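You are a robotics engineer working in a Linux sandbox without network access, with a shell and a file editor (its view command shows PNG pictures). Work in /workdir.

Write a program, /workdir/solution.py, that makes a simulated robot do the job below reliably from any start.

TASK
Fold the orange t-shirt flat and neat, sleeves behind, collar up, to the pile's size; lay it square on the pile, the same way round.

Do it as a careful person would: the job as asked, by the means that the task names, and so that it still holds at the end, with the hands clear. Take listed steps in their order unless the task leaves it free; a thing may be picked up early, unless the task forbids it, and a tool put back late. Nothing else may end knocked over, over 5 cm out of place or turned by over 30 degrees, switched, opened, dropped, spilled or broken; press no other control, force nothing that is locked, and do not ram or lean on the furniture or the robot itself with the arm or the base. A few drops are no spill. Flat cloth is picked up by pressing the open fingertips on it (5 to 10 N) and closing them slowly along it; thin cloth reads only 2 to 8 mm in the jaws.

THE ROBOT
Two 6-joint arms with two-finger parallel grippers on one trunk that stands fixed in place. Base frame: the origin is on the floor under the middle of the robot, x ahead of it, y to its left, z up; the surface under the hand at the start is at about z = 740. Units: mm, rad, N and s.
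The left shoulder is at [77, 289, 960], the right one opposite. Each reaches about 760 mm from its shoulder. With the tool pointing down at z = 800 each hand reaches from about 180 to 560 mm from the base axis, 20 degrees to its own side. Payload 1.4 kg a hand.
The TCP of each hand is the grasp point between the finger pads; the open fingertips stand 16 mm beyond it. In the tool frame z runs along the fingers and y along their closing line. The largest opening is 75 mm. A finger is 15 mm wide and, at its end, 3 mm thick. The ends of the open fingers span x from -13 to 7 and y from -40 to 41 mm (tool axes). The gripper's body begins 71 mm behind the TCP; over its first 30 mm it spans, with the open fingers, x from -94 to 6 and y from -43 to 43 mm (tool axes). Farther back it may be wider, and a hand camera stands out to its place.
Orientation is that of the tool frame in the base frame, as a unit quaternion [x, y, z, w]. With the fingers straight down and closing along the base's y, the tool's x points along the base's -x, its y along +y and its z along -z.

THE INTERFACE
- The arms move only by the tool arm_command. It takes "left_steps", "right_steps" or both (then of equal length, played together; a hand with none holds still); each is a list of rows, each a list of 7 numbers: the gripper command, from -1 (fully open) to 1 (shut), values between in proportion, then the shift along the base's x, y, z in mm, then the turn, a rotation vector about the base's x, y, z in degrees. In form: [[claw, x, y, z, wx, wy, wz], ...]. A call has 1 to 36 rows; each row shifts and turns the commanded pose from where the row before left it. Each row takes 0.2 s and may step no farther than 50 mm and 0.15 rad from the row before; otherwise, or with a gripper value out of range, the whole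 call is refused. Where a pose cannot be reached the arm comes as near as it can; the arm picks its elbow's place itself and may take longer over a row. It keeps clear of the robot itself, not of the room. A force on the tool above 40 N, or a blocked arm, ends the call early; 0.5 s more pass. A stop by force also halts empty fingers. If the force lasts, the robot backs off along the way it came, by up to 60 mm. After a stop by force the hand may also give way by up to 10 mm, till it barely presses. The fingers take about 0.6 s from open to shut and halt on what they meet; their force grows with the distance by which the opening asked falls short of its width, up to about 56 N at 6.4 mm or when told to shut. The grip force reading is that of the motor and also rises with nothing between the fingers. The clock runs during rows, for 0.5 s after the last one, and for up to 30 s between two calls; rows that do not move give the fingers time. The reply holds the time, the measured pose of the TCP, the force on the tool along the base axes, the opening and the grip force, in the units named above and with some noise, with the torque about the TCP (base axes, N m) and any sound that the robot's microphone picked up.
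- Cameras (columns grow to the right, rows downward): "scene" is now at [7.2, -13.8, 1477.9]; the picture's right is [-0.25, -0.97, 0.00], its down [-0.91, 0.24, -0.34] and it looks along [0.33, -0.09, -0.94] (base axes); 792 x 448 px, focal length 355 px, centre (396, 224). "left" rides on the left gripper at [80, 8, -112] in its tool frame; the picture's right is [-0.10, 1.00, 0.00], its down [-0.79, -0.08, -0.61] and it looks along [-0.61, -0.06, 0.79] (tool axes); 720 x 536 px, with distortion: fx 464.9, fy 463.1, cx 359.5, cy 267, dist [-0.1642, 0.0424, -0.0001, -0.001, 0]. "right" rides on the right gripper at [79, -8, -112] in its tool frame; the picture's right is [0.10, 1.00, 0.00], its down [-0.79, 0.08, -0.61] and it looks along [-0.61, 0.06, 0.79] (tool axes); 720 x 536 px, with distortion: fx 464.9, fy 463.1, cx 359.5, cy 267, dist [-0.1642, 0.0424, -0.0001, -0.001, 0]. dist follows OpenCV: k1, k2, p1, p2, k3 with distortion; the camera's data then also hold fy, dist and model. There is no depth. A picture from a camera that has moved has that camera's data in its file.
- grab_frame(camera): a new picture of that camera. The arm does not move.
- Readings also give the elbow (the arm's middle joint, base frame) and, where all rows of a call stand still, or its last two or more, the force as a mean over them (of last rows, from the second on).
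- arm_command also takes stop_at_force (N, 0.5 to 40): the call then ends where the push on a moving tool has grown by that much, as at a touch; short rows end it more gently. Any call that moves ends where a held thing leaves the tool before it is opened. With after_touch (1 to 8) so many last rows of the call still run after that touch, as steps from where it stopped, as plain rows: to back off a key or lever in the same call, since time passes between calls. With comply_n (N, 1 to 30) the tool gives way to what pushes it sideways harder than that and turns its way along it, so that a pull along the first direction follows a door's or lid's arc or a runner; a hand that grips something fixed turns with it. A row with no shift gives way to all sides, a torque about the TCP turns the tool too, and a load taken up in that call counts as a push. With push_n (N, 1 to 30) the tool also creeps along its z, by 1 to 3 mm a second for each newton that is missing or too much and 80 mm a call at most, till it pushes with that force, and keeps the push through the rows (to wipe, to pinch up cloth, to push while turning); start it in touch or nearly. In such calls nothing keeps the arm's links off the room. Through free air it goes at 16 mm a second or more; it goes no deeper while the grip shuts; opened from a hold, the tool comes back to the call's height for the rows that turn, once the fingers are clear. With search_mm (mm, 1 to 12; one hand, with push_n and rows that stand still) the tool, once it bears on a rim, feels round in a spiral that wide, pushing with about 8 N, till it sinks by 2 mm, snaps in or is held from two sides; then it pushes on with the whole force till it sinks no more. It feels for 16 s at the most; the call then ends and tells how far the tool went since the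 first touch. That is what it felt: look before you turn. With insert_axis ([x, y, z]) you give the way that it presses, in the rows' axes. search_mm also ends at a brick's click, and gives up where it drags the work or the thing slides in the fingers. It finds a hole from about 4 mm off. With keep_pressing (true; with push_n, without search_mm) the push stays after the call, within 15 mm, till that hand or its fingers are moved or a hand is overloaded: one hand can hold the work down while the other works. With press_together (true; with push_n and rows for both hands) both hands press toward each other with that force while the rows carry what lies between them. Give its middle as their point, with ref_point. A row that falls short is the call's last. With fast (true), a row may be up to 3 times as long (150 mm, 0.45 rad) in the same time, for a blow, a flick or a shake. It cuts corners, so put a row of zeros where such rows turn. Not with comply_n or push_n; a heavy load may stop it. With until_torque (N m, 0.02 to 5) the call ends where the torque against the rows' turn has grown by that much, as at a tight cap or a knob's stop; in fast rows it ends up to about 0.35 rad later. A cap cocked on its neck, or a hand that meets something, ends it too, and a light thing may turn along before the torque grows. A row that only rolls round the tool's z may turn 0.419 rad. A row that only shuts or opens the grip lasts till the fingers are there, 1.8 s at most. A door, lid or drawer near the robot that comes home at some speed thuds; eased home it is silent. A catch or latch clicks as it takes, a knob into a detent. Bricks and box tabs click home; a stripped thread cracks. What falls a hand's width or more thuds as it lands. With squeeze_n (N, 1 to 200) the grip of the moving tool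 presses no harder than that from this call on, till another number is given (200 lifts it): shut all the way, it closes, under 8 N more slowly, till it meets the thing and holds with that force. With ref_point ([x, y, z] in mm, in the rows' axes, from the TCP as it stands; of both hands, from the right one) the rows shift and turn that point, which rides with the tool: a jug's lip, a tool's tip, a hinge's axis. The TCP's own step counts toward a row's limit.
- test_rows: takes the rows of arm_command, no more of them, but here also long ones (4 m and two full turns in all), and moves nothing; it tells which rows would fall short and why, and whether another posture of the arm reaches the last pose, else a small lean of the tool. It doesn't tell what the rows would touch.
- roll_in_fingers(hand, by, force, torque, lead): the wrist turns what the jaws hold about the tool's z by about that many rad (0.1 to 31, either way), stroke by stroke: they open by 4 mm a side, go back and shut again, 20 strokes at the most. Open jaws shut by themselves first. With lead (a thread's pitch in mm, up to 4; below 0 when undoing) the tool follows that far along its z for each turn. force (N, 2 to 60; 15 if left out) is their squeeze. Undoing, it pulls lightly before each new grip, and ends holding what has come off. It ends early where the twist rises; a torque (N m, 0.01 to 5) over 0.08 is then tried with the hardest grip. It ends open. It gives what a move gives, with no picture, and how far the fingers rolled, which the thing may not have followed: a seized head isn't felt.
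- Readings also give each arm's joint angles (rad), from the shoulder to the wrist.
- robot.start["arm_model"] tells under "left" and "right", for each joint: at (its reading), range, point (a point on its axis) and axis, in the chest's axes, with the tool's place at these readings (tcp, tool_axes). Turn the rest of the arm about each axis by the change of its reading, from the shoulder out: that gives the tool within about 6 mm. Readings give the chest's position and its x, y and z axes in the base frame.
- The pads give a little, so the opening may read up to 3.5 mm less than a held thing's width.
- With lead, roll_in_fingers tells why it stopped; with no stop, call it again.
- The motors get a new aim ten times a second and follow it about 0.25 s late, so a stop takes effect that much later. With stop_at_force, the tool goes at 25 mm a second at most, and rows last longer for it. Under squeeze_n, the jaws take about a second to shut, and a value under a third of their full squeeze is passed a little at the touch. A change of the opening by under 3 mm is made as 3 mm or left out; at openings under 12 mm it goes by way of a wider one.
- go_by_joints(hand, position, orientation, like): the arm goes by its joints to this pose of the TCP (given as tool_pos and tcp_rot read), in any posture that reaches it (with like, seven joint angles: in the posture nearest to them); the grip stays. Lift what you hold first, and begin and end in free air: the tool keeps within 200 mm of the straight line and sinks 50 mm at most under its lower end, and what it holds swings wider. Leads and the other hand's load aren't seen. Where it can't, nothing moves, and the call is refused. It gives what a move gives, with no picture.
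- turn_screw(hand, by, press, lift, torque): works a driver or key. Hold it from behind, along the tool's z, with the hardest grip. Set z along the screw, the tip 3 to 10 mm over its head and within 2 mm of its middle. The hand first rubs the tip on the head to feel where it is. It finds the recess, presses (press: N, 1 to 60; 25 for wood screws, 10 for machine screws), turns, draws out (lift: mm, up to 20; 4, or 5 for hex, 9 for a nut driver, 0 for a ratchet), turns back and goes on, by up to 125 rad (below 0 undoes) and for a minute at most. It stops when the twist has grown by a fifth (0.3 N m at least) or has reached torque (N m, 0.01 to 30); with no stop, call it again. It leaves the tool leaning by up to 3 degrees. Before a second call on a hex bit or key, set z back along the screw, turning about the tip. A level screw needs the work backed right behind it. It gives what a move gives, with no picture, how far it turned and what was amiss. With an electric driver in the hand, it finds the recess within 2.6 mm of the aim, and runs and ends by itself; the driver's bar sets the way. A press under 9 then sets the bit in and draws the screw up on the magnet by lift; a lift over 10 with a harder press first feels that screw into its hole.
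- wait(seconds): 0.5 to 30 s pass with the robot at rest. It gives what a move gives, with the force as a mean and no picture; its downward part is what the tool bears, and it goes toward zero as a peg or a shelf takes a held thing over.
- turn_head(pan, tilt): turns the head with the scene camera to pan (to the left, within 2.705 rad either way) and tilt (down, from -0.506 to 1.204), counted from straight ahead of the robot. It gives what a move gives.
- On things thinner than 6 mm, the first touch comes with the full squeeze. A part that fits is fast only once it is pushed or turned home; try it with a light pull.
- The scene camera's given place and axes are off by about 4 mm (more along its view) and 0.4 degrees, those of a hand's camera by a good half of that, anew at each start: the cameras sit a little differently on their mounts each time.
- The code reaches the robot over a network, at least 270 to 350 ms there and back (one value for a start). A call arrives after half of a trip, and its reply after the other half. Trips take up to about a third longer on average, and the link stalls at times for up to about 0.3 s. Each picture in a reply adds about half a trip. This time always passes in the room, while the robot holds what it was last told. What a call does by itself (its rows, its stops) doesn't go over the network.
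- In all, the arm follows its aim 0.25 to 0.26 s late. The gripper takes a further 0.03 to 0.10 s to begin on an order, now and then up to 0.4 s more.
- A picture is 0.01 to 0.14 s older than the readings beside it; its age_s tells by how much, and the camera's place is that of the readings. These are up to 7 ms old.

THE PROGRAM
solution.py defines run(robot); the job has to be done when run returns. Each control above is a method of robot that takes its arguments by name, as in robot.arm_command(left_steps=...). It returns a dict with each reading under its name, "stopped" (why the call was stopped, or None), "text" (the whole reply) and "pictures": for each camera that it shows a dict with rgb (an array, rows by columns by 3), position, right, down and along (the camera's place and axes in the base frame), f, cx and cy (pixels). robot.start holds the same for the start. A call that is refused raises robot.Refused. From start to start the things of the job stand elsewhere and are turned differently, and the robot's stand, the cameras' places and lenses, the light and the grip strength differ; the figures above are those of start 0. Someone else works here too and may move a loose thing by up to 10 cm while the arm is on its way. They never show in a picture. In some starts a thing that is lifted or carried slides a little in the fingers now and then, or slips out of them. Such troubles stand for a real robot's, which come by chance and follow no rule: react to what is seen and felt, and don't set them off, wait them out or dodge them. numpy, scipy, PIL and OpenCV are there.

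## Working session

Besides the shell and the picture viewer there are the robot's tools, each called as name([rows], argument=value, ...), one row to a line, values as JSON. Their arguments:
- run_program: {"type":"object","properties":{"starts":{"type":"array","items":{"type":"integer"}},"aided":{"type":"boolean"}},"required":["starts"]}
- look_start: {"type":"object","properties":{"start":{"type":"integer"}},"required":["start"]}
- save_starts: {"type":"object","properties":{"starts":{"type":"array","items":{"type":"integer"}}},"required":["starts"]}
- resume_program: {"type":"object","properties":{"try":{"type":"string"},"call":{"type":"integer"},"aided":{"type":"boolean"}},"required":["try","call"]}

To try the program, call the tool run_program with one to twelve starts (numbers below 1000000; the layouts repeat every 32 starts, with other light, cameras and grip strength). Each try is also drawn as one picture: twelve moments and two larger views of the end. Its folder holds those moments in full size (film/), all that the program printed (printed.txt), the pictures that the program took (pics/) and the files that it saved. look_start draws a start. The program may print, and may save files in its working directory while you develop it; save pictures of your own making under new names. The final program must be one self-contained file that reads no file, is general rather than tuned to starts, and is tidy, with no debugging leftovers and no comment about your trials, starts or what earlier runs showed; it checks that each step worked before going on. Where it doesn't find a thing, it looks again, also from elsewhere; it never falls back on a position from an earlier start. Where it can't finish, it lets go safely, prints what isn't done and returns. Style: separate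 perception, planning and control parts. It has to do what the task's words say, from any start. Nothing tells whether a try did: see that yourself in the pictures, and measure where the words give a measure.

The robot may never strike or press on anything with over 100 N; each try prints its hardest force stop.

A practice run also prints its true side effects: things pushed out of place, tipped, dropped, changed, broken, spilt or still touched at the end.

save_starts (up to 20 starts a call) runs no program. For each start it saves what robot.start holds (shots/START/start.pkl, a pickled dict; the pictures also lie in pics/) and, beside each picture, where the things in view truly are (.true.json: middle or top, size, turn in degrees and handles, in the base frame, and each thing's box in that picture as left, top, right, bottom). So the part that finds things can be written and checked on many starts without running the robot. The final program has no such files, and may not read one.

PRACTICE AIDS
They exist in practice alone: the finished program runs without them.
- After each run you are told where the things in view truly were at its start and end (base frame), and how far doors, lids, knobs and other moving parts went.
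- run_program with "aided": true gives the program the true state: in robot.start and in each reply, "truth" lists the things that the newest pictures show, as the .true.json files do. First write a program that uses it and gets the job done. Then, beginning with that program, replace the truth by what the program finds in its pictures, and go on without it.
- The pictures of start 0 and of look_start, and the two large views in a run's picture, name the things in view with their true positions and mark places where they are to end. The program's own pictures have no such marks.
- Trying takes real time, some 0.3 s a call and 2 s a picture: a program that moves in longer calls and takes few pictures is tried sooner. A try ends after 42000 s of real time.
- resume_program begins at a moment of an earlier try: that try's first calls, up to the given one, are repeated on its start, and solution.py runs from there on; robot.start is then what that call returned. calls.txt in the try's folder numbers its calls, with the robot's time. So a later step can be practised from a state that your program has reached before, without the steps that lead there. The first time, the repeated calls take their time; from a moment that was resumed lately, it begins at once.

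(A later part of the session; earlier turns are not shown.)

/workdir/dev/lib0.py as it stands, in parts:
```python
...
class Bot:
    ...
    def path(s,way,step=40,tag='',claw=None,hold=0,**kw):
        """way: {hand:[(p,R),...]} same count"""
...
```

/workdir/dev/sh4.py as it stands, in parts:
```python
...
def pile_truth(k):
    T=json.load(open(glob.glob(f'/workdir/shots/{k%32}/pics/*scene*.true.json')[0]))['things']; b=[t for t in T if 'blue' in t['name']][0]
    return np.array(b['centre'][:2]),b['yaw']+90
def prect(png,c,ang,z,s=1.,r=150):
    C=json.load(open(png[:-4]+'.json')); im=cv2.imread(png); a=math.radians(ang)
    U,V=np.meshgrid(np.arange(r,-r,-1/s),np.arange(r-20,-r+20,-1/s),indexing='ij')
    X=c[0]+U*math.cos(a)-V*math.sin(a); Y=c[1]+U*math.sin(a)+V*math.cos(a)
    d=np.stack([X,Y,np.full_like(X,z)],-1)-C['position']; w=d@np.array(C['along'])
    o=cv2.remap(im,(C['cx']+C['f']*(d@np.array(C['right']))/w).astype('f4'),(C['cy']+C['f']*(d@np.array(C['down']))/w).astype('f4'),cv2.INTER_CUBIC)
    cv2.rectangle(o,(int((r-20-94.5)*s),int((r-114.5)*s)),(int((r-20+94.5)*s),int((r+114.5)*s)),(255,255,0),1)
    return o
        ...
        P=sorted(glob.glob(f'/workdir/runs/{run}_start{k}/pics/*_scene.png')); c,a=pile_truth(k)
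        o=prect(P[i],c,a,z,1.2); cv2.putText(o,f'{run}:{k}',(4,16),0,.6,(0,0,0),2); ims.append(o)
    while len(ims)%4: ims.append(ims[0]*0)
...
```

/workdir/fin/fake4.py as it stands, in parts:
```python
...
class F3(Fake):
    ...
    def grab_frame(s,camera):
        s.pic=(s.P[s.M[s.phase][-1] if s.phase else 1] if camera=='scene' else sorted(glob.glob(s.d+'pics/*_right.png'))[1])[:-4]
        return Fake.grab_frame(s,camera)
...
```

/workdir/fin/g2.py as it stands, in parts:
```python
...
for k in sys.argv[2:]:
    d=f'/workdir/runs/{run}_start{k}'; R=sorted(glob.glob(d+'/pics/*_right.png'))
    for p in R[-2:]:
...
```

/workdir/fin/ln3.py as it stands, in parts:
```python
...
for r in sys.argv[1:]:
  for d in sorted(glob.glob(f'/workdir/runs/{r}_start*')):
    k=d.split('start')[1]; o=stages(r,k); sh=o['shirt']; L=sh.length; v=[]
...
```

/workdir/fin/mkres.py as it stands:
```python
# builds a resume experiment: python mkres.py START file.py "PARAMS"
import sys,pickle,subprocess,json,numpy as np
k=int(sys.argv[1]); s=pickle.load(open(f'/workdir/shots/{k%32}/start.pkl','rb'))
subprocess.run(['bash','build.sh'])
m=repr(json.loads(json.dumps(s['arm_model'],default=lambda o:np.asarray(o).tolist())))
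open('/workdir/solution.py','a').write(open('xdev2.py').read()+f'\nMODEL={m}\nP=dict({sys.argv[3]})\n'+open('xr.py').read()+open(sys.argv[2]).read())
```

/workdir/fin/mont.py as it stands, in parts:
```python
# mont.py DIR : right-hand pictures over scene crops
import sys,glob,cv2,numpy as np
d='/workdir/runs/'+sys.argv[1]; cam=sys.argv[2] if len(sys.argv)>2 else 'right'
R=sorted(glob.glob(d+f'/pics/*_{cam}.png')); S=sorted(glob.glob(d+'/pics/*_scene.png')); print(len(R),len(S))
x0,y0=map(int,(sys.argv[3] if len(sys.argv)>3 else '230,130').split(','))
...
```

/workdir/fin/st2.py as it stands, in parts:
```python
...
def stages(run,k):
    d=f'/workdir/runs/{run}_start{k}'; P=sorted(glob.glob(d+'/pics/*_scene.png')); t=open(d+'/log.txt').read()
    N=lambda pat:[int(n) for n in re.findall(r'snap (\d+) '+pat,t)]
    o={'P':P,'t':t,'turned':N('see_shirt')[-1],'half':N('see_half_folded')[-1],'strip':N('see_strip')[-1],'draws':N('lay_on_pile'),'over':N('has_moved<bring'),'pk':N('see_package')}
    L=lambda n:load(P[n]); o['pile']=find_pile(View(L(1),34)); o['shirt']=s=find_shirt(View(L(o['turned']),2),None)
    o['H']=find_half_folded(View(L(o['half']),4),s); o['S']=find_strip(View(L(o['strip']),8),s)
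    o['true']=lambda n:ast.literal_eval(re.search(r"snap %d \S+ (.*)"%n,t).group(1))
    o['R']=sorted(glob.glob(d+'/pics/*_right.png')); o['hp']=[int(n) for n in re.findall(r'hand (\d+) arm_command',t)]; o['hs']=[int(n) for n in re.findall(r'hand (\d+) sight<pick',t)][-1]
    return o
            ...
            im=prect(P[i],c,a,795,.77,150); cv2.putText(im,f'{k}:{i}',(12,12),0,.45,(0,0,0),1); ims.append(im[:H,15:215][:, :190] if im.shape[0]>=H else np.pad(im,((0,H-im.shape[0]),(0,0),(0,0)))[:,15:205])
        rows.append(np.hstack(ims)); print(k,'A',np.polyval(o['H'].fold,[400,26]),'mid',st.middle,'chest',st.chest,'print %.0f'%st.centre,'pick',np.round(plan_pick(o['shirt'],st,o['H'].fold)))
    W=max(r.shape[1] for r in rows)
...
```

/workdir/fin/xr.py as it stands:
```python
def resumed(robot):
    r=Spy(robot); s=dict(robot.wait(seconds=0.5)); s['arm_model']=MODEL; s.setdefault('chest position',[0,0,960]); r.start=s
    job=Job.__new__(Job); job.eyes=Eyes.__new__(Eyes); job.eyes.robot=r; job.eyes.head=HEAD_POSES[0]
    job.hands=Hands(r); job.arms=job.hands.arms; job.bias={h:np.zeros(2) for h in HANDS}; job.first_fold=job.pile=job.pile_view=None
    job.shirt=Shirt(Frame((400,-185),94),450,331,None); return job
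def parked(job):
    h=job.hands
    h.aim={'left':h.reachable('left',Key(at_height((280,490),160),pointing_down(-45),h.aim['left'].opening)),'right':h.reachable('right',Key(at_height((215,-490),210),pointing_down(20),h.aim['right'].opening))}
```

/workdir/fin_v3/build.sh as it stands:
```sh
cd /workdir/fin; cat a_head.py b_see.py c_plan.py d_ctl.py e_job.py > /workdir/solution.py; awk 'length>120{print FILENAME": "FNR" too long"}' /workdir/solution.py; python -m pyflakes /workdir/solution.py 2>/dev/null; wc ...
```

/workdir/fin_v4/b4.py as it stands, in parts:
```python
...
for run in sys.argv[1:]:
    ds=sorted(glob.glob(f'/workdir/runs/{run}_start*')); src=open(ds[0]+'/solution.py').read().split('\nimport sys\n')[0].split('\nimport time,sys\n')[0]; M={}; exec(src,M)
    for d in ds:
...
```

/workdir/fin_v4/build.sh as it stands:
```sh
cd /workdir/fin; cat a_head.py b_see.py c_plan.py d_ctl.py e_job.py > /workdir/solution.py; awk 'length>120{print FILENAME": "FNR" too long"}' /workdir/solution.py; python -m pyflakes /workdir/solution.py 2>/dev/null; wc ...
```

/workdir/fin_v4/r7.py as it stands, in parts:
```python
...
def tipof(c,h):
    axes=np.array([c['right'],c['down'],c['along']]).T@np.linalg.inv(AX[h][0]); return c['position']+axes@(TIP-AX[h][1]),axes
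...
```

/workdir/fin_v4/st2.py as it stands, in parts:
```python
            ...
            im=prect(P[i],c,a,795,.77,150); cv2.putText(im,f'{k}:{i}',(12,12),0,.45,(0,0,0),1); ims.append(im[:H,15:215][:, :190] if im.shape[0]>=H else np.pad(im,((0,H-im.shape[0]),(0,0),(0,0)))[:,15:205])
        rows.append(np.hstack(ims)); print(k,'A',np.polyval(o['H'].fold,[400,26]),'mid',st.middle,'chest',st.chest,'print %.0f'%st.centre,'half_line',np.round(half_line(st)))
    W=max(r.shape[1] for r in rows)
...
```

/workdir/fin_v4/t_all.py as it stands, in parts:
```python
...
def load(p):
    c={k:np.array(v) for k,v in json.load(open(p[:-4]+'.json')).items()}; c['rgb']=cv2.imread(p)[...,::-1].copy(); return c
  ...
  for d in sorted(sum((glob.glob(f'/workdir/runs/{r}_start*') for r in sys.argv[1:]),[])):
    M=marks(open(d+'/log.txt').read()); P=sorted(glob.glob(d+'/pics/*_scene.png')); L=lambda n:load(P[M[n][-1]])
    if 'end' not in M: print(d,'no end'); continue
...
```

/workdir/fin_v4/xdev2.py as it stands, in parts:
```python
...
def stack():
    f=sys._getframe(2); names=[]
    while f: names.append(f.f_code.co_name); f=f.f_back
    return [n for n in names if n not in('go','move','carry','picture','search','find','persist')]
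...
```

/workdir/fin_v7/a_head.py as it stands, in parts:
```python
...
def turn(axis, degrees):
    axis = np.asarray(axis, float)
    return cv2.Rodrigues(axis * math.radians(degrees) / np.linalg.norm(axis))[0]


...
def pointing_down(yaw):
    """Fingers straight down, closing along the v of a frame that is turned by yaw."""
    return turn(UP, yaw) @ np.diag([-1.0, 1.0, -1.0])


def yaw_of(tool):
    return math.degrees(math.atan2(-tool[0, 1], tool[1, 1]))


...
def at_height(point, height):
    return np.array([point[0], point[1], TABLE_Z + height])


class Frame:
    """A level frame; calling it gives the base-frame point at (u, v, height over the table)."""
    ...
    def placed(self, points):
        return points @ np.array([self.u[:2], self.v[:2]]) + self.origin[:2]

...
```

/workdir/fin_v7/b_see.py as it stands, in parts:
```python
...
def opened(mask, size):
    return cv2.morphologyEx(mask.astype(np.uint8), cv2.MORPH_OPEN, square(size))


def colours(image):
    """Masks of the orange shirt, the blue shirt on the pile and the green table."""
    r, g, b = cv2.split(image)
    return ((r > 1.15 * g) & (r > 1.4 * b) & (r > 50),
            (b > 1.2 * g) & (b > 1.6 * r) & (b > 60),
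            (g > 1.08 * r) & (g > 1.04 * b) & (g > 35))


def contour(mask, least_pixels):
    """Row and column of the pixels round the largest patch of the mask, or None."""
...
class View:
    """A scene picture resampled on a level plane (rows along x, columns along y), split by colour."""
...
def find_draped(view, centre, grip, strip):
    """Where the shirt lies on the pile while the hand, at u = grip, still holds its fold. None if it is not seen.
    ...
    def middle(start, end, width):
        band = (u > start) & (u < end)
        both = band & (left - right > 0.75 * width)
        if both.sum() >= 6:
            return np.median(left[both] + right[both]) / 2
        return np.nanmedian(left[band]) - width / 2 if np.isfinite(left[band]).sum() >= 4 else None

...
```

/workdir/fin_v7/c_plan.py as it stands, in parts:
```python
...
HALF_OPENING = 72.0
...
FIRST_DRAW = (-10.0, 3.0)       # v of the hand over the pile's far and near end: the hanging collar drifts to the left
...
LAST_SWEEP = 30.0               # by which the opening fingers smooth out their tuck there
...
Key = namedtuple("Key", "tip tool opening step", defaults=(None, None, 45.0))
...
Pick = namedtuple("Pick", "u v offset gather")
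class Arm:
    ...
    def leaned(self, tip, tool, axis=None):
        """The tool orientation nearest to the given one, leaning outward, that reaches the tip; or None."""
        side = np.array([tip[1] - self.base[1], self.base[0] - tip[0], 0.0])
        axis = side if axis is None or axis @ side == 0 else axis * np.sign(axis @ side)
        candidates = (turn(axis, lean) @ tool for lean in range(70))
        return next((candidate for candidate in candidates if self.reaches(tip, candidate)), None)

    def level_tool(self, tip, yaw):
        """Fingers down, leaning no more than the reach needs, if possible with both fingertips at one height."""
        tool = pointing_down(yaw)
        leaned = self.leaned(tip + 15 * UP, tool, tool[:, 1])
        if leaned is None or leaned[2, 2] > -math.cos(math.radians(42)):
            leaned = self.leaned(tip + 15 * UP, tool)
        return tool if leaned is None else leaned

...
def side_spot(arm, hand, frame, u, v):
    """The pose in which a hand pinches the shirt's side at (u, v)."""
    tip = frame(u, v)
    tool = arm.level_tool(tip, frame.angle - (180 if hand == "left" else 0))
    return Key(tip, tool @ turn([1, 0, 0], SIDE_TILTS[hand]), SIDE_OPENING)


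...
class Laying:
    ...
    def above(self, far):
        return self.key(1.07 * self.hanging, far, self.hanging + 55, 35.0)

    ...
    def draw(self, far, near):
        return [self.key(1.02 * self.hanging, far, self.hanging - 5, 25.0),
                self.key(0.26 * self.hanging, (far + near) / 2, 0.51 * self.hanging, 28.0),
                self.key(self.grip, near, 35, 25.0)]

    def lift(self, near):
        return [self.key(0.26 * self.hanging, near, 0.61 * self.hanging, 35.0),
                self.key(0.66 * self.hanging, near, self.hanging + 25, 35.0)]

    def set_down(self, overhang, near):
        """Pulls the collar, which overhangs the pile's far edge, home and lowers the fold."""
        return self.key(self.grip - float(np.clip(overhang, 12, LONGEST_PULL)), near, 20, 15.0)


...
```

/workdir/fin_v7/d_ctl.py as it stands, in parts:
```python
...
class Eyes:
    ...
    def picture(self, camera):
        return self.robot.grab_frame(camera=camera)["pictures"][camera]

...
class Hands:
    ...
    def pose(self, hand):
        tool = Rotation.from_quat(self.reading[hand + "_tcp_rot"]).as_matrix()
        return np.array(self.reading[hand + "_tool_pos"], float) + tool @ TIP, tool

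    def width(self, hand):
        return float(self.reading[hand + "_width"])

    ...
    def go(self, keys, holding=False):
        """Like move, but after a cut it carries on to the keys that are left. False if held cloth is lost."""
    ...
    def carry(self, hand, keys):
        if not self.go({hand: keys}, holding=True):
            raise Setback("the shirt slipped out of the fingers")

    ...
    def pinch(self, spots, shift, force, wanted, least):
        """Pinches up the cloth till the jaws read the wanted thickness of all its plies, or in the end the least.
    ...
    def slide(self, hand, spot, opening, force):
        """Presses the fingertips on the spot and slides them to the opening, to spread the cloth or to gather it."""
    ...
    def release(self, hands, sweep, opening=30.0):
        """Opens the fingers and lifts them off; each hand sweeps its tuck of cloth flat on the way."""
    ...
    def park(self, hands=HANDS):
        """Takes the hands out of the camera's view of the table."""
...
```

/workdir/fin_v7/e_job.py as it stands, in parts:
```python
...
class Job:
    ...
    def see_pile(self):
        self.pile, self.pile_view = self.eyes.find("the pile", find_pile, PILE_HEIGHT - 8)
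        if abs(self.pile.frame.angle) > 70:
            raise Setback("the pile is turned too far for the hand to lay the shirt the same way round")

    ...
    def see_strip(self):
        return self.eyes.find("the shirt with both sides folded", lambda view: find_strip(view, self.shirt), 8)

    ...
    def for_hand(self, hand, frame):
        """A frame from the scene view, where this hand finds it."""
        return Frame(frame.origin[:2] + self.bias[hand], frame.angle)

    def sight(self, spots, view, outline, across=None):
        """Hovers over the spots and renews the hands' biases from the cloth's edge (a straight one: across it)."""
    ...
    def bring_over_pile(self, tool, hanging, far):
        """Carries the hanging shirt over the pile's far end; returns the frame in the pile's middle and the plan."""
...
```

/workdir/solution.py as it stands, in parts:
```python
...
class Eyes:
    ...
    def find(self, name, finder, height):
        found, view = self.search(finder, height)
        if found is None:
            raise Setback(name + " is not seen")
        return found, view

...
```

View /tmp/a.png

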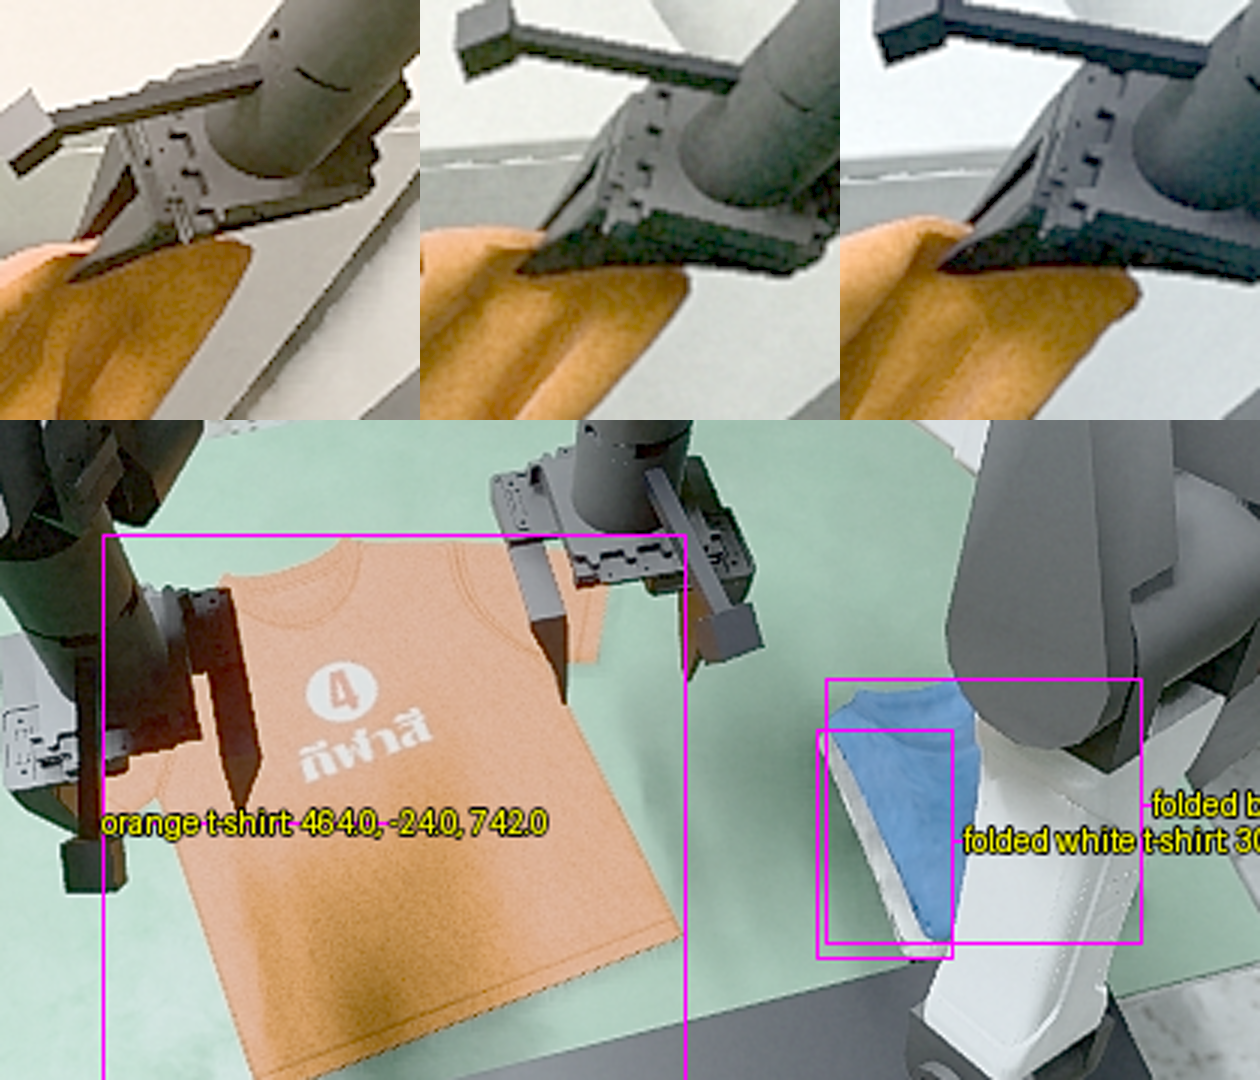

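```bash
cd /workdir/fin; cat > p2.py <<'EOF'
def run(robot):
    job=resumed(robot); parked(job); h=job.hands; r=h.robot; arm=job.arms['right']
    job.see_pile(); strip,view=job.see_strip()
    pick=Pick(strip.length/2-11,strip.middle.mean()+P['v'],P['v'],P.get('g',0))
    frame=strip.frame; yaw=frame.angle-90
    tool=arm.level_tool(frame(pick.u,0,2),yaw)
    job.sight({"right":Key(frame(pick.u,strip.width/2-35,8),tool,HALF_OPENING)},view,strip.outline,across=frame.v[:2])
    frame=job.for_hand('right',strip.frame)
    if 'phi' in P: tool=pointing_down(yaw)@turn([0,1,0],-P['phi'])
    if pick.gather:
        h.slide('right',side_spot(arm,'right',frame,pick.u,pick.v)._replace(opening=HALF_OPENING),HALF_OPENING-pick.gather,force=9.0)
    h.pinch({'right':Key(frame(pick.u,pick.v,2),tool,HALF_OPENING)},np.zeros(3),force=P.get('F',10.0),wanted=3,least=3)
    W=[h.width('right')]; r.grab_frame(camera='right')
    grip,hanging=h.pose('right')[0],strip.length-pick.u-33
    keys=[Key(at_height(grip,40),tool,None,25.0)]
    if P.get('level'):
        for part in np.linspace(0,1,8)[1:]:
            tip=at_height(grip,40+part*(hanging+55))+15*part*frame.u
            keys.append(Key(tip,arm.leaned(tip,tool,frame.v),None,40.0))
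    else: keys.append(Key(at_height(grip,hanging+95)+15*frame.u,tool,None,35.0))
    h.carry('right',keys); W.append(h.width('right')); r.grab_frame(camera='scene')
    far,near=FIRST_DRAW[0]-pick.offset/2,FIRST_DRAW[1]+pick.offset
    centre,laying=job.bring_over_pile(tool,hanging,far); W.append(h.width('right'))
    for attempt in range(P.get('n',2)):
        if attempt: h.carry('right',laying.lift(near)+[laying.above(far)])
        h.carry('right',laying.draw(far,near)); W.append(h.width('right'))
        d=find_draped(View(job.eyes.picture('scene'),56),centre,laying.grip,strip); print(d and np.array(d),end=' ')
    reach,collar,fold=d or (130,0,0)
    h.go({'right':[laying.set_down(reach-job.pile.length/2-4,near-float(np.clip(fold,-20,20)))]})
    h.release(['right'],-LAST_SWEEP*centre.u,opening=36.0); h.park(['right']); r.grab_frame(camera='scene')
    print(P,'bias',job.bias['right'],'W',W)
EOF
cat > ex.py <<'EOF'
# ex.py RUN... : sheet of pick experiments (pinch, lifted, hanging, draws, end)
from t_all import *
from sh4 import pile_truth,prect
rows=[]; H=200
for run in sys.argv[1:]:
    d=glob.glob(f'/workdir/runs/{run}_start*')[0]; k=int(d.split('start')[1]); c,a=pile_truth(k)
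    P=sorted(glob.glob(d+'/pics/*_scene.png')); R=sorted(glob.glob(d+'/pics/*_right.png')); n=int(R[-1].split('/')[-1][:3]); P=[p for p in P if int(p.split('/')[-1][:3])>n]
    ims=[cv2.resize(cv2.imread(R[-1])[:420,150:570],(H,H),interpolation=cv2.INTER_AREA)]
    for p in P[:2]:
        im=cv2.imread(p); px=contour(opened(colours(im[...,::-1].astype('f4'))[0],3),50); cy,cx=px.mean(axis=0) if px is not None else (100,400)
        ims.append(cv2.resize(cv2.getRectSubPix(im,(130,130),(float(cx),float(cy))),(H,H),interpolation=cv2.INTER_CUBIC))
    for p in P[2:][-4:]: ims.append(cv2.resize(prect(p,c,a,795,.77,150),(173,H),interpolation=cv2.INTER_AREA))
    im=np.hstack(ims); cv2.putText(im,f'{run}:{k}',(4,H-8),0,.6,(255,255,255),2); rows.append(im); print(run,k,open(d+'/printed.txt').read().strip()[-330:])
W=max(r.shape[1] for r in rows)
cv2.imwrite('/tmp/a.png',np.vstack([np.pad(r,((0,0),(0,W-r.shape[1]),(0,0))) for r in rows]))
EOF
python mkres.py 140 p2.py "v=5"
```

```text
1172 /workdir/solution.py
```

resume_program(try="035_start140", call=35)

```text
start 140: the program ran to its end; ended at 108 s after 23 calls; force stops 0; side effects: none; picture: runs/037_start140/film.png
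truly, at the start (base frame, mm): orange t-shirt middle [482.0, 161.0, 742.0], its own corners (two of the hem, then the upper outer ends) [[276.0, 358.0, 742.0], [230.0, 28.0, 742.0], [561.0, -105.0, 743.0], [631.0, 395.0, 743.0]], the middle of its top edge [683.0, 133.0, 742.0], 100% lying open; folded blue t-shirt middle [363.0, -308.0, 771.0], turned -102.0 degrees; folded white t-shirt middle [361.0, -308.0, 750.0], turned -105.0 degrees
truly, at the end (base frame, mm): orange t-shirt middle [345.0, -310.0, 798.0], its own corners (two of the hem, then the upper outer ends) [[418.0, -342.0, 796.0], [406.0, -331.0, 796.0], [426.0, -274.0, 791.0], [409.0, -327.0, 802.0]], the middle of its top edge [459.0, -350.0, 805.0], 26% lying open; folded blue t-shirt middle [363.0, -308.0, 771.0], turned -102.0 degrees; folded white t-shirt middle [361.0, -308.0, 750.0], turned -105.0 degrees
[150.  -6.  -3.] [149. -10.  -5.] {'v': 5} bias [ 6. -0.] W [8.0, 7.6, 7.1, 6.9, 6.9]
```

```bash
cd /workdir/fin; python mkres.py 140 p2.py "v=13"
```

```text
1172 /workdir/solution.py
```

resume_program(try="035_start140", call=35)

```text
start 140: the program ran to its end; ended at 108 s after 23 calls; force stops 0; side effects: none; picture: runs/038_start140/film.png
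truly, at the start (base frame, mm): orange t-shirt middle [482.0, 161.0, 742.0], its own corners (two of the hem, then the upper outer ends) [[276.0, 358.0, 742.0], [230.0, 28.0, 742.0], [561.0, -105.0, 743.0], [631.0, 395.0, 743.0]], the middle of its top edge [683.0, 133.0, 742.0], 100% lying open; folded blue t-shirt middle [363.0, -308.0, 771.0], turned -102.0 degrees; folded white t-shirt middle [361.0, -308.0, 750.0], turned -105.0 degrees
truly, at the end (base frame, mm): orange t-shirt middle [361.0, -310.0, 795.0], its own corners (two of the hem, then the upper outer ends) [[432.0, -344.0, 790.0], [418.0, -339.0, 791.0], [445.0, -269.0, 790.0], [412.0, -371.0, 794.0]], the middle of its top edge [476.0, -347.0, 778.0], 28% lying open; folded blue t-shirt middle [363.0, -308.0, 771.0], turned -102.0 degrees; folded white t-shirt middle [361.0, -308.0, 750.0], turned -105.0 degrees
[121.  -2. -11.] [121.  -2. -10.] {'v': 13} bias [ 5. -0.] W [8.4, 8.0, 7.8, 7.8, 7.8]
```

```bash
cd /workdir/fin; python mkres.py 140 p2.py "v=-1,level=1"
```

```text
1172 /workdir/solution.py
```

resume_program(try="035_start140", call=35)

```text
start 140: the program ran to its end; ended at 108 s after 23 calls; force stops 0; side effects: none; picture: runs/039_start140/film.png
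truly, at the start (base frame, mm): orange t-shirt middle [482.0, 161.0, 742.0], its own corners (two of the hem, then the upper outer ends) [[276.0, 358.0, 742.0], [230.0, 28.0, 742.0], [561.0, -105.0, 743.0], [631.0, 395.0, 743.0]], the middle of its top edge [683.0, 133.0, 742.0], 100% lying open; folded blue t-shirt middle [363.0, -308.0, 771.0], turned -102.0 degrees; folded white t-shirt middle [361.0, -308.0, 750.0], turned -105.0 degrees
truly, at the end (base frame, mm): orange t-shirt middle [351.0, -311.0, 796.0], its own corners (two of the hem, then the upper outer ends) [[425.0, -351.0, 789.0], [415.0, -336.0, 794.0], [431.0, -269.0, 788.0], [408.0, -366.0, 792.0]], the middle of its top edge [469.0, -341.0, 796.0], 27% lying open; folded blue t-shirt middle [363.0, -308.0, 771.0], turned -102.0 degrees; folded white t-shirt middle [361.0, -308.0, 750.0], turned -105.0 degrees
[143.  -4.  -5.] [139.  -3.  -5.] {'v': -1, 'level': 1} bias [ 6. -0.] W [7.8, 7.3, 6.9, 6.9, 6.9]
```

```bash
cd /workdir/fin; python ex.py 037 038 039
```

```text
037 140 [150.  -6.  -3.] [149. -10.  -5.] {'v': 5} bias [ 6. -0.] W [8.0, 7.6, 7.1, 6.9, 6.9]
038 140 [121.  -2. -11.] [121.  -2. -10.] {'v': 13} bias [ 5. -0.] W [8.4, 8.0, 7.8, 7.8, 7.8]
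039 140 [143.  -4.  -5.] [139.  -3.  -5.] {'v': -1, 'level': 1} bias [ 6. -0.] W [7.8, 7.3, 6.9, 6.9, 6.9]
```

View /tmp/a.png

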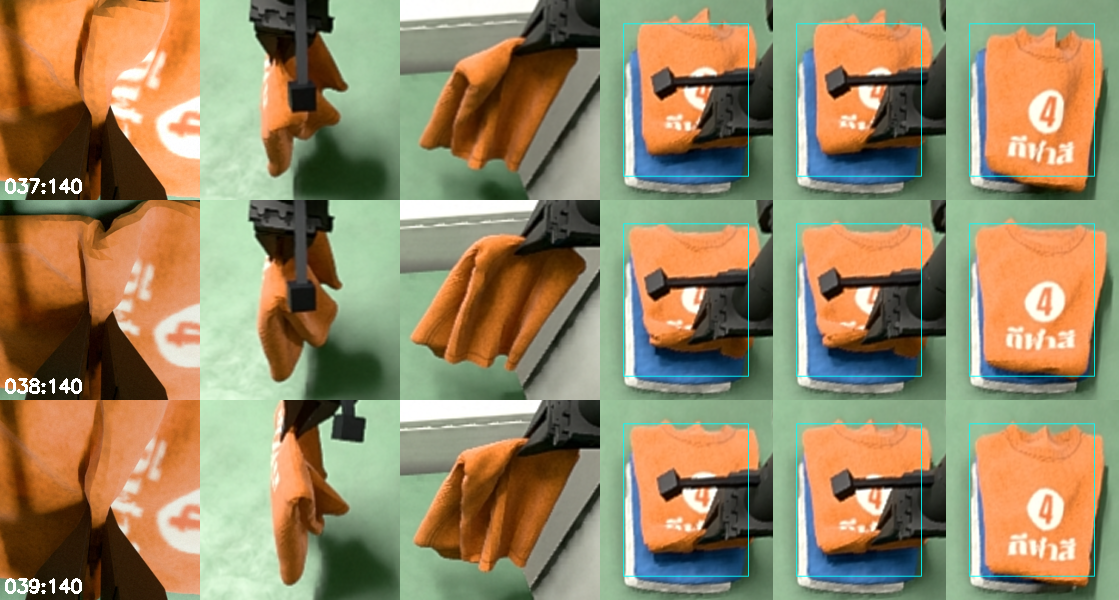

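```bash
cd /workdir/fin; cp ../fin_v7/solution_v7.py ../solution.py; cat > tab2.py <<'EOF'
import stages as S1, st2 as S2
from st2 import *
import importlib.util,pickle,os
out=[]
for d in sorted(sum((glob.glob(f'/workdir/runs/{r}_start*') for r in sys.argv[1:]),[])):
    run,k=d[14:17],d.split('start')[1]; logged=os.path.exists(d+'/log.txt')
    try: o=S2.stages(run,k) if logged else S1.stages(run,k)
    except Exception as e: print(run,k,'skip',repr(e)[:60]); continue
    st=o['S']; s=o['shirt']; h=o['H']; L=s.length
    if st is None or h is None: print(run,k,'none'); continue
    src=open(d+'/solution.py').read(); src=src.split('\nimport sys\n')[0]; ns={}; 
    try: exec(compile(src,'x','exec'),ns)
    except Exception as e: print('exec',e); continue
    if 'plan_pick' in ns: p=ns['plan_pick'](s,st,h.fold)
    else: p=ns['half_line'](st)
    v=p[1]; g=p[3] if len(p)>3 else 0
    W=np.ptp(st.middle); m=st.middle.mean(); A=np.polyval(h.fold,.48*L)
    seam=(2*(A-W/2+1)+m-st.centre)/3; ov=331-2*W+g
    ws=[]
    if logged:
        t=o['t'][o['t'].find('sight<pick'):]; ws=[float(x) for x in re.findall(r"(?:pinch<pick_up|pick_up<lay|bring_over|lay_on_pile<do).* w(\d\.\d)\b",t)]
    out.append((run,k,W,g,seam,v-m,v-m-(seam-ov/2),seam+ov/2-(v-m),ws))
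for r in sorted(out,key=lambda r:r[6]): print('%s %3s W%.0f g%2.0f seam%3.0f pinch%3.0f | inA %3.0f inB %3.0f'%r[:8],r[8][:6])
pickle.dump(out,open('/tmp/tab2.pkl','wb'))
EOF
python tab2.py 026 027 028 032 033 034 035
```

```text
028   7 W183 g 0 seam  5 pinch  2 | inA -21 inB -14 [6.1, 6.1, 5.8, 5.7, 5.7, 5.5]
028   4 W189 g 0 seam -6 pinch -0 | inA -18 inB -30 [6.5, 6.0, 6.0, 6.0, 6.0, 4.1]
028  28 W184 g 0 seam -2 pinch -1 | inA -17 inB -20 [7.5, 7.0, 6.4, 6.4, 6.1, 4.6]
028  21 W181 g 0 seam -2 pinch -0 | inA -14 inB -18 [4.5, 4.2, 4.2, 4.2, 4.2, 4.2]
028   1 W180 g 0 seam -6 pinch -3 | inA -12 inB -18 [7.8, 7.6, 7.6, 7.6, 7.3, 5.3]
028   5 W177 g 0 seam -3 pinch -3 | inA -11 inB -12 [6.4, 6.4, 6.4, 6.4, 6.0, 6.0]
028  24 W175 g 0 seam -3 pinch -3 | inA  -9 inB -10 [4.2, 4.2, 4.2, 4.2, 4.2, 4.2]
028  29 W176 g 0 seam -5 pinch -3 | inA  -8 inB -12 [6.8, 6.8, 6.8, 6.5, 6.5, 6.5]
028  12 W178 g 0 seam -6 pinch -1 | inA  -7 inB -18 [6.7, 6.5, 6.1, 6.1, 6.1, 6.1]
032  81 W180 g18 seam -3 pinch -3 | inA  -5 inB  -5 [4.3, 4.3, 3.9, 3.9, 3.9, 4.3]
028  15 W171 g 0 seam -3 pinch -2 | inA  -4 inB  -7 [7.7, 7.7, 7.4, 7.0, 7.0, 7.0]
028  10 W167 g 0 seam -0 pinch -1 | inA  -3 inB  -1 [3.6, 7.6, 6.7, 6.7, 6.7, 6.5]
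028  27 W168 g 0 seam -3 pinch -1 | inA  -1 inB  -4 [6.9, 6.6, 6.0, 6.0, 6.0]
027 100 W162 g 0 seam  7 pinch  3 | inA  -1 inB   7 [8.1, 7.9, 7.7, 7.6, 7.6, 7.6]
027 102 W171 g 0 seam-11 pinch -3 | inA   3 inB -14 [5.2, 5.5, 6.7, 5.9, 4.1, 4.1]
034 127 W162 g 0 seam -8 pinch -8 | inA   4 inB   4 []
026  94 W160 g 0 seam  2 pinch  1 | inA   4 inB   7 [7.3, 6.8, 6.4, 6.4, 6.4, 6.4]
032  88 W170 g18 seam -7 pinch -7 | inA   4 inB   4 [6.5, 6.1, 6.0, 6.0]
034 124 W159 g 0 seam  2 pinch  0 | inA   5 inB   9 []
026  72 W161 g 0 seam  3 pinch  3 | inA   5 inB   5 [7.0, 7.3, 7.3, 7.0, 6.6, 6.6]
035 136 W160 g 0 seam  5 pinch  5 | inA   5 inB   6 []
026  78 W164 g 0 seam -2 pinch  2 | inA   5 inB  -3 [7.5, 6.8, 6.5, 6.5, 6.1, 6.1]
032  89 W168 g18 seam -2 pinch -2 | inA   6 inB   6 [6.9, 6.2, 6.1, 6.1]
032  90 W159 g 0 seam -2 pinch -2 | inA   6 inB   6 [7.1, 6.9, 6.9, 6.9]
032  79 W157 g 0 seam  4 pinch  2 | inA   7 inB  10 [7.0, 6.8, 6.5, 6.5]
032  82 W168 g18 seam -8 pinch -7 | inA   7 inB   6 [7.0, 6.7, 6.7, 6.7]
033 120 W159 g 0 seam -8 pinch -8 | inA   7 inB   7 []
035 138 W159 g 0 seam  5 pinch  5 | inA   7 inB   7 []
035 195 W158 g 0 seam -3 pinch -3 | inA   7 inB   7 []
027 110 W163 g 0 seam -3 pinch  2 | inA   7 inB  -1 [6.0, 7.7, 7.4, 7.2, 7.0, 7.0]
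035 135 W168 g22 seam  4 pinch  3 | inA   7 inB   9 []
027 104 W158 g 0 seam  0 pinch  0 | inA   7 inB   7 [8.1, 7.9, 7.7, 7.7, 7.7]
026  77 W156 g 0 seam  5 pinch  3 | inA   8 inB  11 [7.4, 7.1, 6.9, 6.9, 7.0]
032  86 W167 g18 seam  2 pinch  2 | inA   8 inB   8 [7.4, 7.0, 7.0, 7.0, 7.0, 7.0]
034 130 W158 g 0 seam -6 pinch -6 | inA   8 inB   7 []
034 133 W158 g 0 seam  1 pinch  1 | inA   8 inB   8 []
033 117 W161 g 8 seam  0 pinch  0 | inA   8 inB   9 []
034 134 W157 g 0 seam -6 pinch -6 | inA   8 inB   8 []
033 113 W159 g 0 seam -1 pinch  0 | inA   8 inB   6 []
026  89 W156 g 0 seam  4 pinch  3 | inA   8 inB  11 [8.0, 7.8, 7.7, 7.7, 7.7]
035 140 W158 g 0 seam -2 pinch -1 | inA   9 inB   7 []
034 123 W164 g15 seam  3 pinch  2 | inA   9 inB  11 []
034 125 W157 g 0 seam -8 pinch -8 | inA   9 inB   9 []
034 128 W168 g20 seam -9 pinch -8 | inA   9 inB   7 []
035 137 W164 g14 seam -8 pinch -7 | inA   9 inB   7 []
032  80 W166 g18 seam -2 pinch -1 | inA   9 inB   8 [6.6, 6.5, 6.5, 6.5]
033 112 W164 g12 seam -4 pinch -3 | inA   9 inB   7 []
035 141 W156 g 0 seam  4 pinch  3 | inA   9 inB  11 []
032  83 W166 g18 seam -5 pinch -4 | inA   9 inB   7 [6.3, 6.3, 6.0, 6.0]
032  84 W164 g13 seam -5 pinch -4 | inA   9 inB   7 [7.6, 7.3, 7.3, 7.0, 7.0, 7.0]
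032  87 W159 g 8 seam  3 pinch  2 | inA   9 inB  11 [6.8, 6.6, 6.6, 6.6]
035 142 W163 g13 seam -5 pinch -4 | inA  10 inB   8 []
034 163 W157 g 0 seam -5 pinch -4 | inA  10 inB   7 []
033 116 W159 g 9 seam  2 pinch  1 | inA  10 inB  12 []
034 126 W165 g18 seam -1 pinch -0 | inA  10 inB   8 []
027 105 W158 g 0 seam -6 pinch -3 | inA  11 inB   5 [7.8, 7.7, 7.4, 7.4, 7.4, 7.4]
035 227 W156 g 0 seam -1 pinch -0 | inA  11 inB   8 []
033 114 W156 g 0 seam -5 pinch -3 | inA  11 inB   8 []
032  85 W155 g 0 seam -7 pinch -7 | inA  11 inB   9 [7.6, 7.3, 7.3, 7.3]
027 109 W152 g 0 seam  3 pinch  0 | inA  11 inB  17 [7.8, 7.6, 7.3, 7.3, 7.3]
035 145 W152 g 0 seam  2 pinch  0 | inA  11 inB  15 []
026  99 W153 g 0 seam  1 pinch  0 | inA  12 inB  13 [7.6, 7.4, 7.1, 7.0, 7.0]
035 152 W163 g16 seam -9 pinch -8 | inA  12 inB  10 []
033 119 W150 g 0 seam  4 pinch  0 | inA  12 inB  19 []
033 122 W155 g 0 seam -3 pinch -1 | inA  12 inB   8 []
035 139 W155 g 0 seam-10 pinch -8 | inA  13 inB   8 []
033 121 W152 g 0 seam  1 pinch  0 | inA  13 inB  15 []
033 115 W155 g 0 seam -3 pinch -1 | inA  13 inB   8 []
027 108 W156 g 0 seam -4 pinch -0 | inA  13 inB   5 [7.4, 7.4, 7.0, 7.0, 7.0]
027 106 W155 g 0 seam -5 pinch -2 | inA  13 inB   8 [8.4, 7.8, 7.8, 7.8, 7.5, 7.5]
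027 103 W152 g 0 seam  1 pinch  1 | inA  13 inB  13 [7.0, 8.6, 8.3, 8.0, 7.7, 7.7]
027 101 W150 g 0 seam  5 pinch  3 | inA  13 inB  18 [7.4, 6.8, 6.7, 6.5, 6.7]
026  98 W154 g 0 seam -5 pinch -3 | inA  13 inB   9 [8.8, 8.6, 8.6, 8.6, 8.6]
034 132 W155 g 0 seam -3 pinch -0 | inA  14 inB   8 []
026  82 W151 g 0 seam  1 pinch  1 | inA  14 inB  15 [7.7, 7.7, 7.2, 7.2, 7.2, 7.2]
033 118 W147 g 0 seam  4 pinch  0 | inA  14 inB  23 []
026  81 W154 g 0 seam -6 pinch -3 | inA  15 inB   9 [8.2, 8.2, 7.8, 7.8, 7.8]
026  86 W147 g 0 seam  3 pinch -0 | inA  15 inB  21 [6.6, 9.0, 8.6, 8.2, 8.2, 8.2]
026  67 W153 g 0 seam -4 pinch  0 | inA  16 inB   8 [7.8, 7.1, 6.8, 6.8, 6.8]
026  87 W146 g 0 seam  5 pinch  2 | inA  16 inB  23 [8.3, 8.2, 8.2, 8.0, 7.8, 7.8]
033 111 W152 g 0 seam -6 pinch -1 | inA  19 inB   8 []
027 131 W150 g 0 seam -7 pinch -3 | inA  20 inB  11 [8.9, 8.6, 8.4, 8.4, 8.2, 8.2]
034 129 W147 g 0 seam -2 pinch  0 | inA  21 inB  16 []
027 107 W152 g 0 seam-12 pinch -3 | inA  23 inB   4 [8.2, 8.2, 7.4, 7.4, 7.4, 7.0]
```

```bash
cd /workdir/fin; cat > k3.py <<'EOF'
# the hand camera's pictures rectified round the fingertip
from t_all import *
from r7 import tipof
def rect(c,z,s=2.,yaw=None,R=(130,110)):
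    tip,ax=tipof(c,'right'); yaw=yaw_of(ax)+90 if yaw is None else yaw; F=Frame(tip,yaw)
    U,V=np.meshgrid(np.arange(R[0],-R[0],-1/s),np.arange(R[1],-R[1],-1/s),indexing='ij'); P=F.placed(np.stack([U,V],-1)); P=np.dstack([P,np.full_like(U,z if z>100 else tip[2]+z)])
    d=P-c['position']; cam=np.stack([d@c['right'],d@c['down'],d@c['along']],-1).reshape(-1,1,3)
    K=np.array([[c['f'],0,c['cx']],[0,c['fy'],c['cy']],[0,0,1.]]); px=cv2.projectPoints(cam,np.zeros(3),np.zeros(3),K,c['dist'].astype(float))[0].reshape(*U.shape,2).astype('f4')
    im=cv2.remap(c['rgb'],px[...,0],px[...,1],cv2.INTER_LINEAR)[...,::-1].copy(); cv2.drawMarker(im,(int(R[1]*s),int(R[0]*s)),(255,0,0),0,400,1); return im,tip,ax
if __name__=='__main__':
    ims=[]
    for p in [sorted(glob.glob('/workdir/runs/036_start140/pics/*_right.png'))[0]]+[sorted(glob.glob(f'/workdir/runs/{r}_start140/pics/*_right.png'))[-1] for r in('037','038','039')]:
        im,tip,ax=rect(load(p),4,1.5,R=(150,105)); ims.append(im); print(p,tip,ax[:,2]*57)
    i2=[]
    for p in [sorted(glob.glob('/workdir/runs/035_start140/pics/*_right.png'))[-1]]+[sorted(glob.glob(f'/workdir/runs/{r}_start140/pics/*_right.png'))[-2] for r in('037','038','039')]:
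        im,tip,ax=rect(load(p),748,1.5,R=(150,105)); i2.append(im); print(p,tip,ax[:,2]*57)
    cv2.imwrite('/tmp/a.png',np.vstack([np.hstack(ims),np.hstack(i2)]))
EOF
python k3.py; grep -h "pinch\|pick_up" ../runs/03[789]_start140/log.txt | cut -c1-120
```

```text
/workdir/runs/036_start140/pics/055_right.png [388.  77. 747.] [  1.   2. -57.]
/workdir/runs/037_start140/pics/056_right.png [382.  58. 746.] [ -1.   1. -57.]
/workdir/runs/038_start140/pics/057_right.png [373.  59. 746.] [ -2.   1. -57.]
/workdir/runs/039_start140/pics/057_right.png [387.  57. 746.] [ -1.   1. -57.]
/workdir/runs/035_start140/pics/044_right.png [345.  75. 782.] [  2.   1. -57.]
/workdir/runs/037_start140/pics/051_right.png [337.  56. 782.] [  1.   1. -57.]
/workdir/runs/038_start140/pics/052_right.png [337.  55. 782.] [  0.   1. -57.]
/workdir/runs/039_start140/pics/052_right.png [337.  56. 782.] [  1.   1. -57.]
t=73.8 hover<pinch(2)  | r [380.  53. 769.] F[-2. -1.  2.] w72.2
t=75.8 pinch<run(5)  | r [381.  55. 745.] F[-8. -8.  9.] w72.0
t=79.0 pinch<run(12)  | r [381.  57. 745.] F[ 1.  2. 10.] w8.0
t=73.9 hover<pinch(2)  | r [370.  53. 768.] F[-3. -3.  1.] w72.2
t=75.8 pinch<run(5)  | r [372.  55. 745.] F[-7. -7.  9.] w72.0
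t=79.0 pinch<run(12)  | r [373.  59. 745.] F[-3. -2.  9.] w8.4
t=74.0 hover<pinch(3)  | r [385.  53. 769.] F[-3. -3.  1.] w72.2
t=75.9 pinch<run(5)  | r [385.  54. 745.] F[-8. -8.  9.] w72.0
t=79.2 pinch<run(12)  | r [386.  57. 745.] F[-2. -1. 10.] w7.8
```

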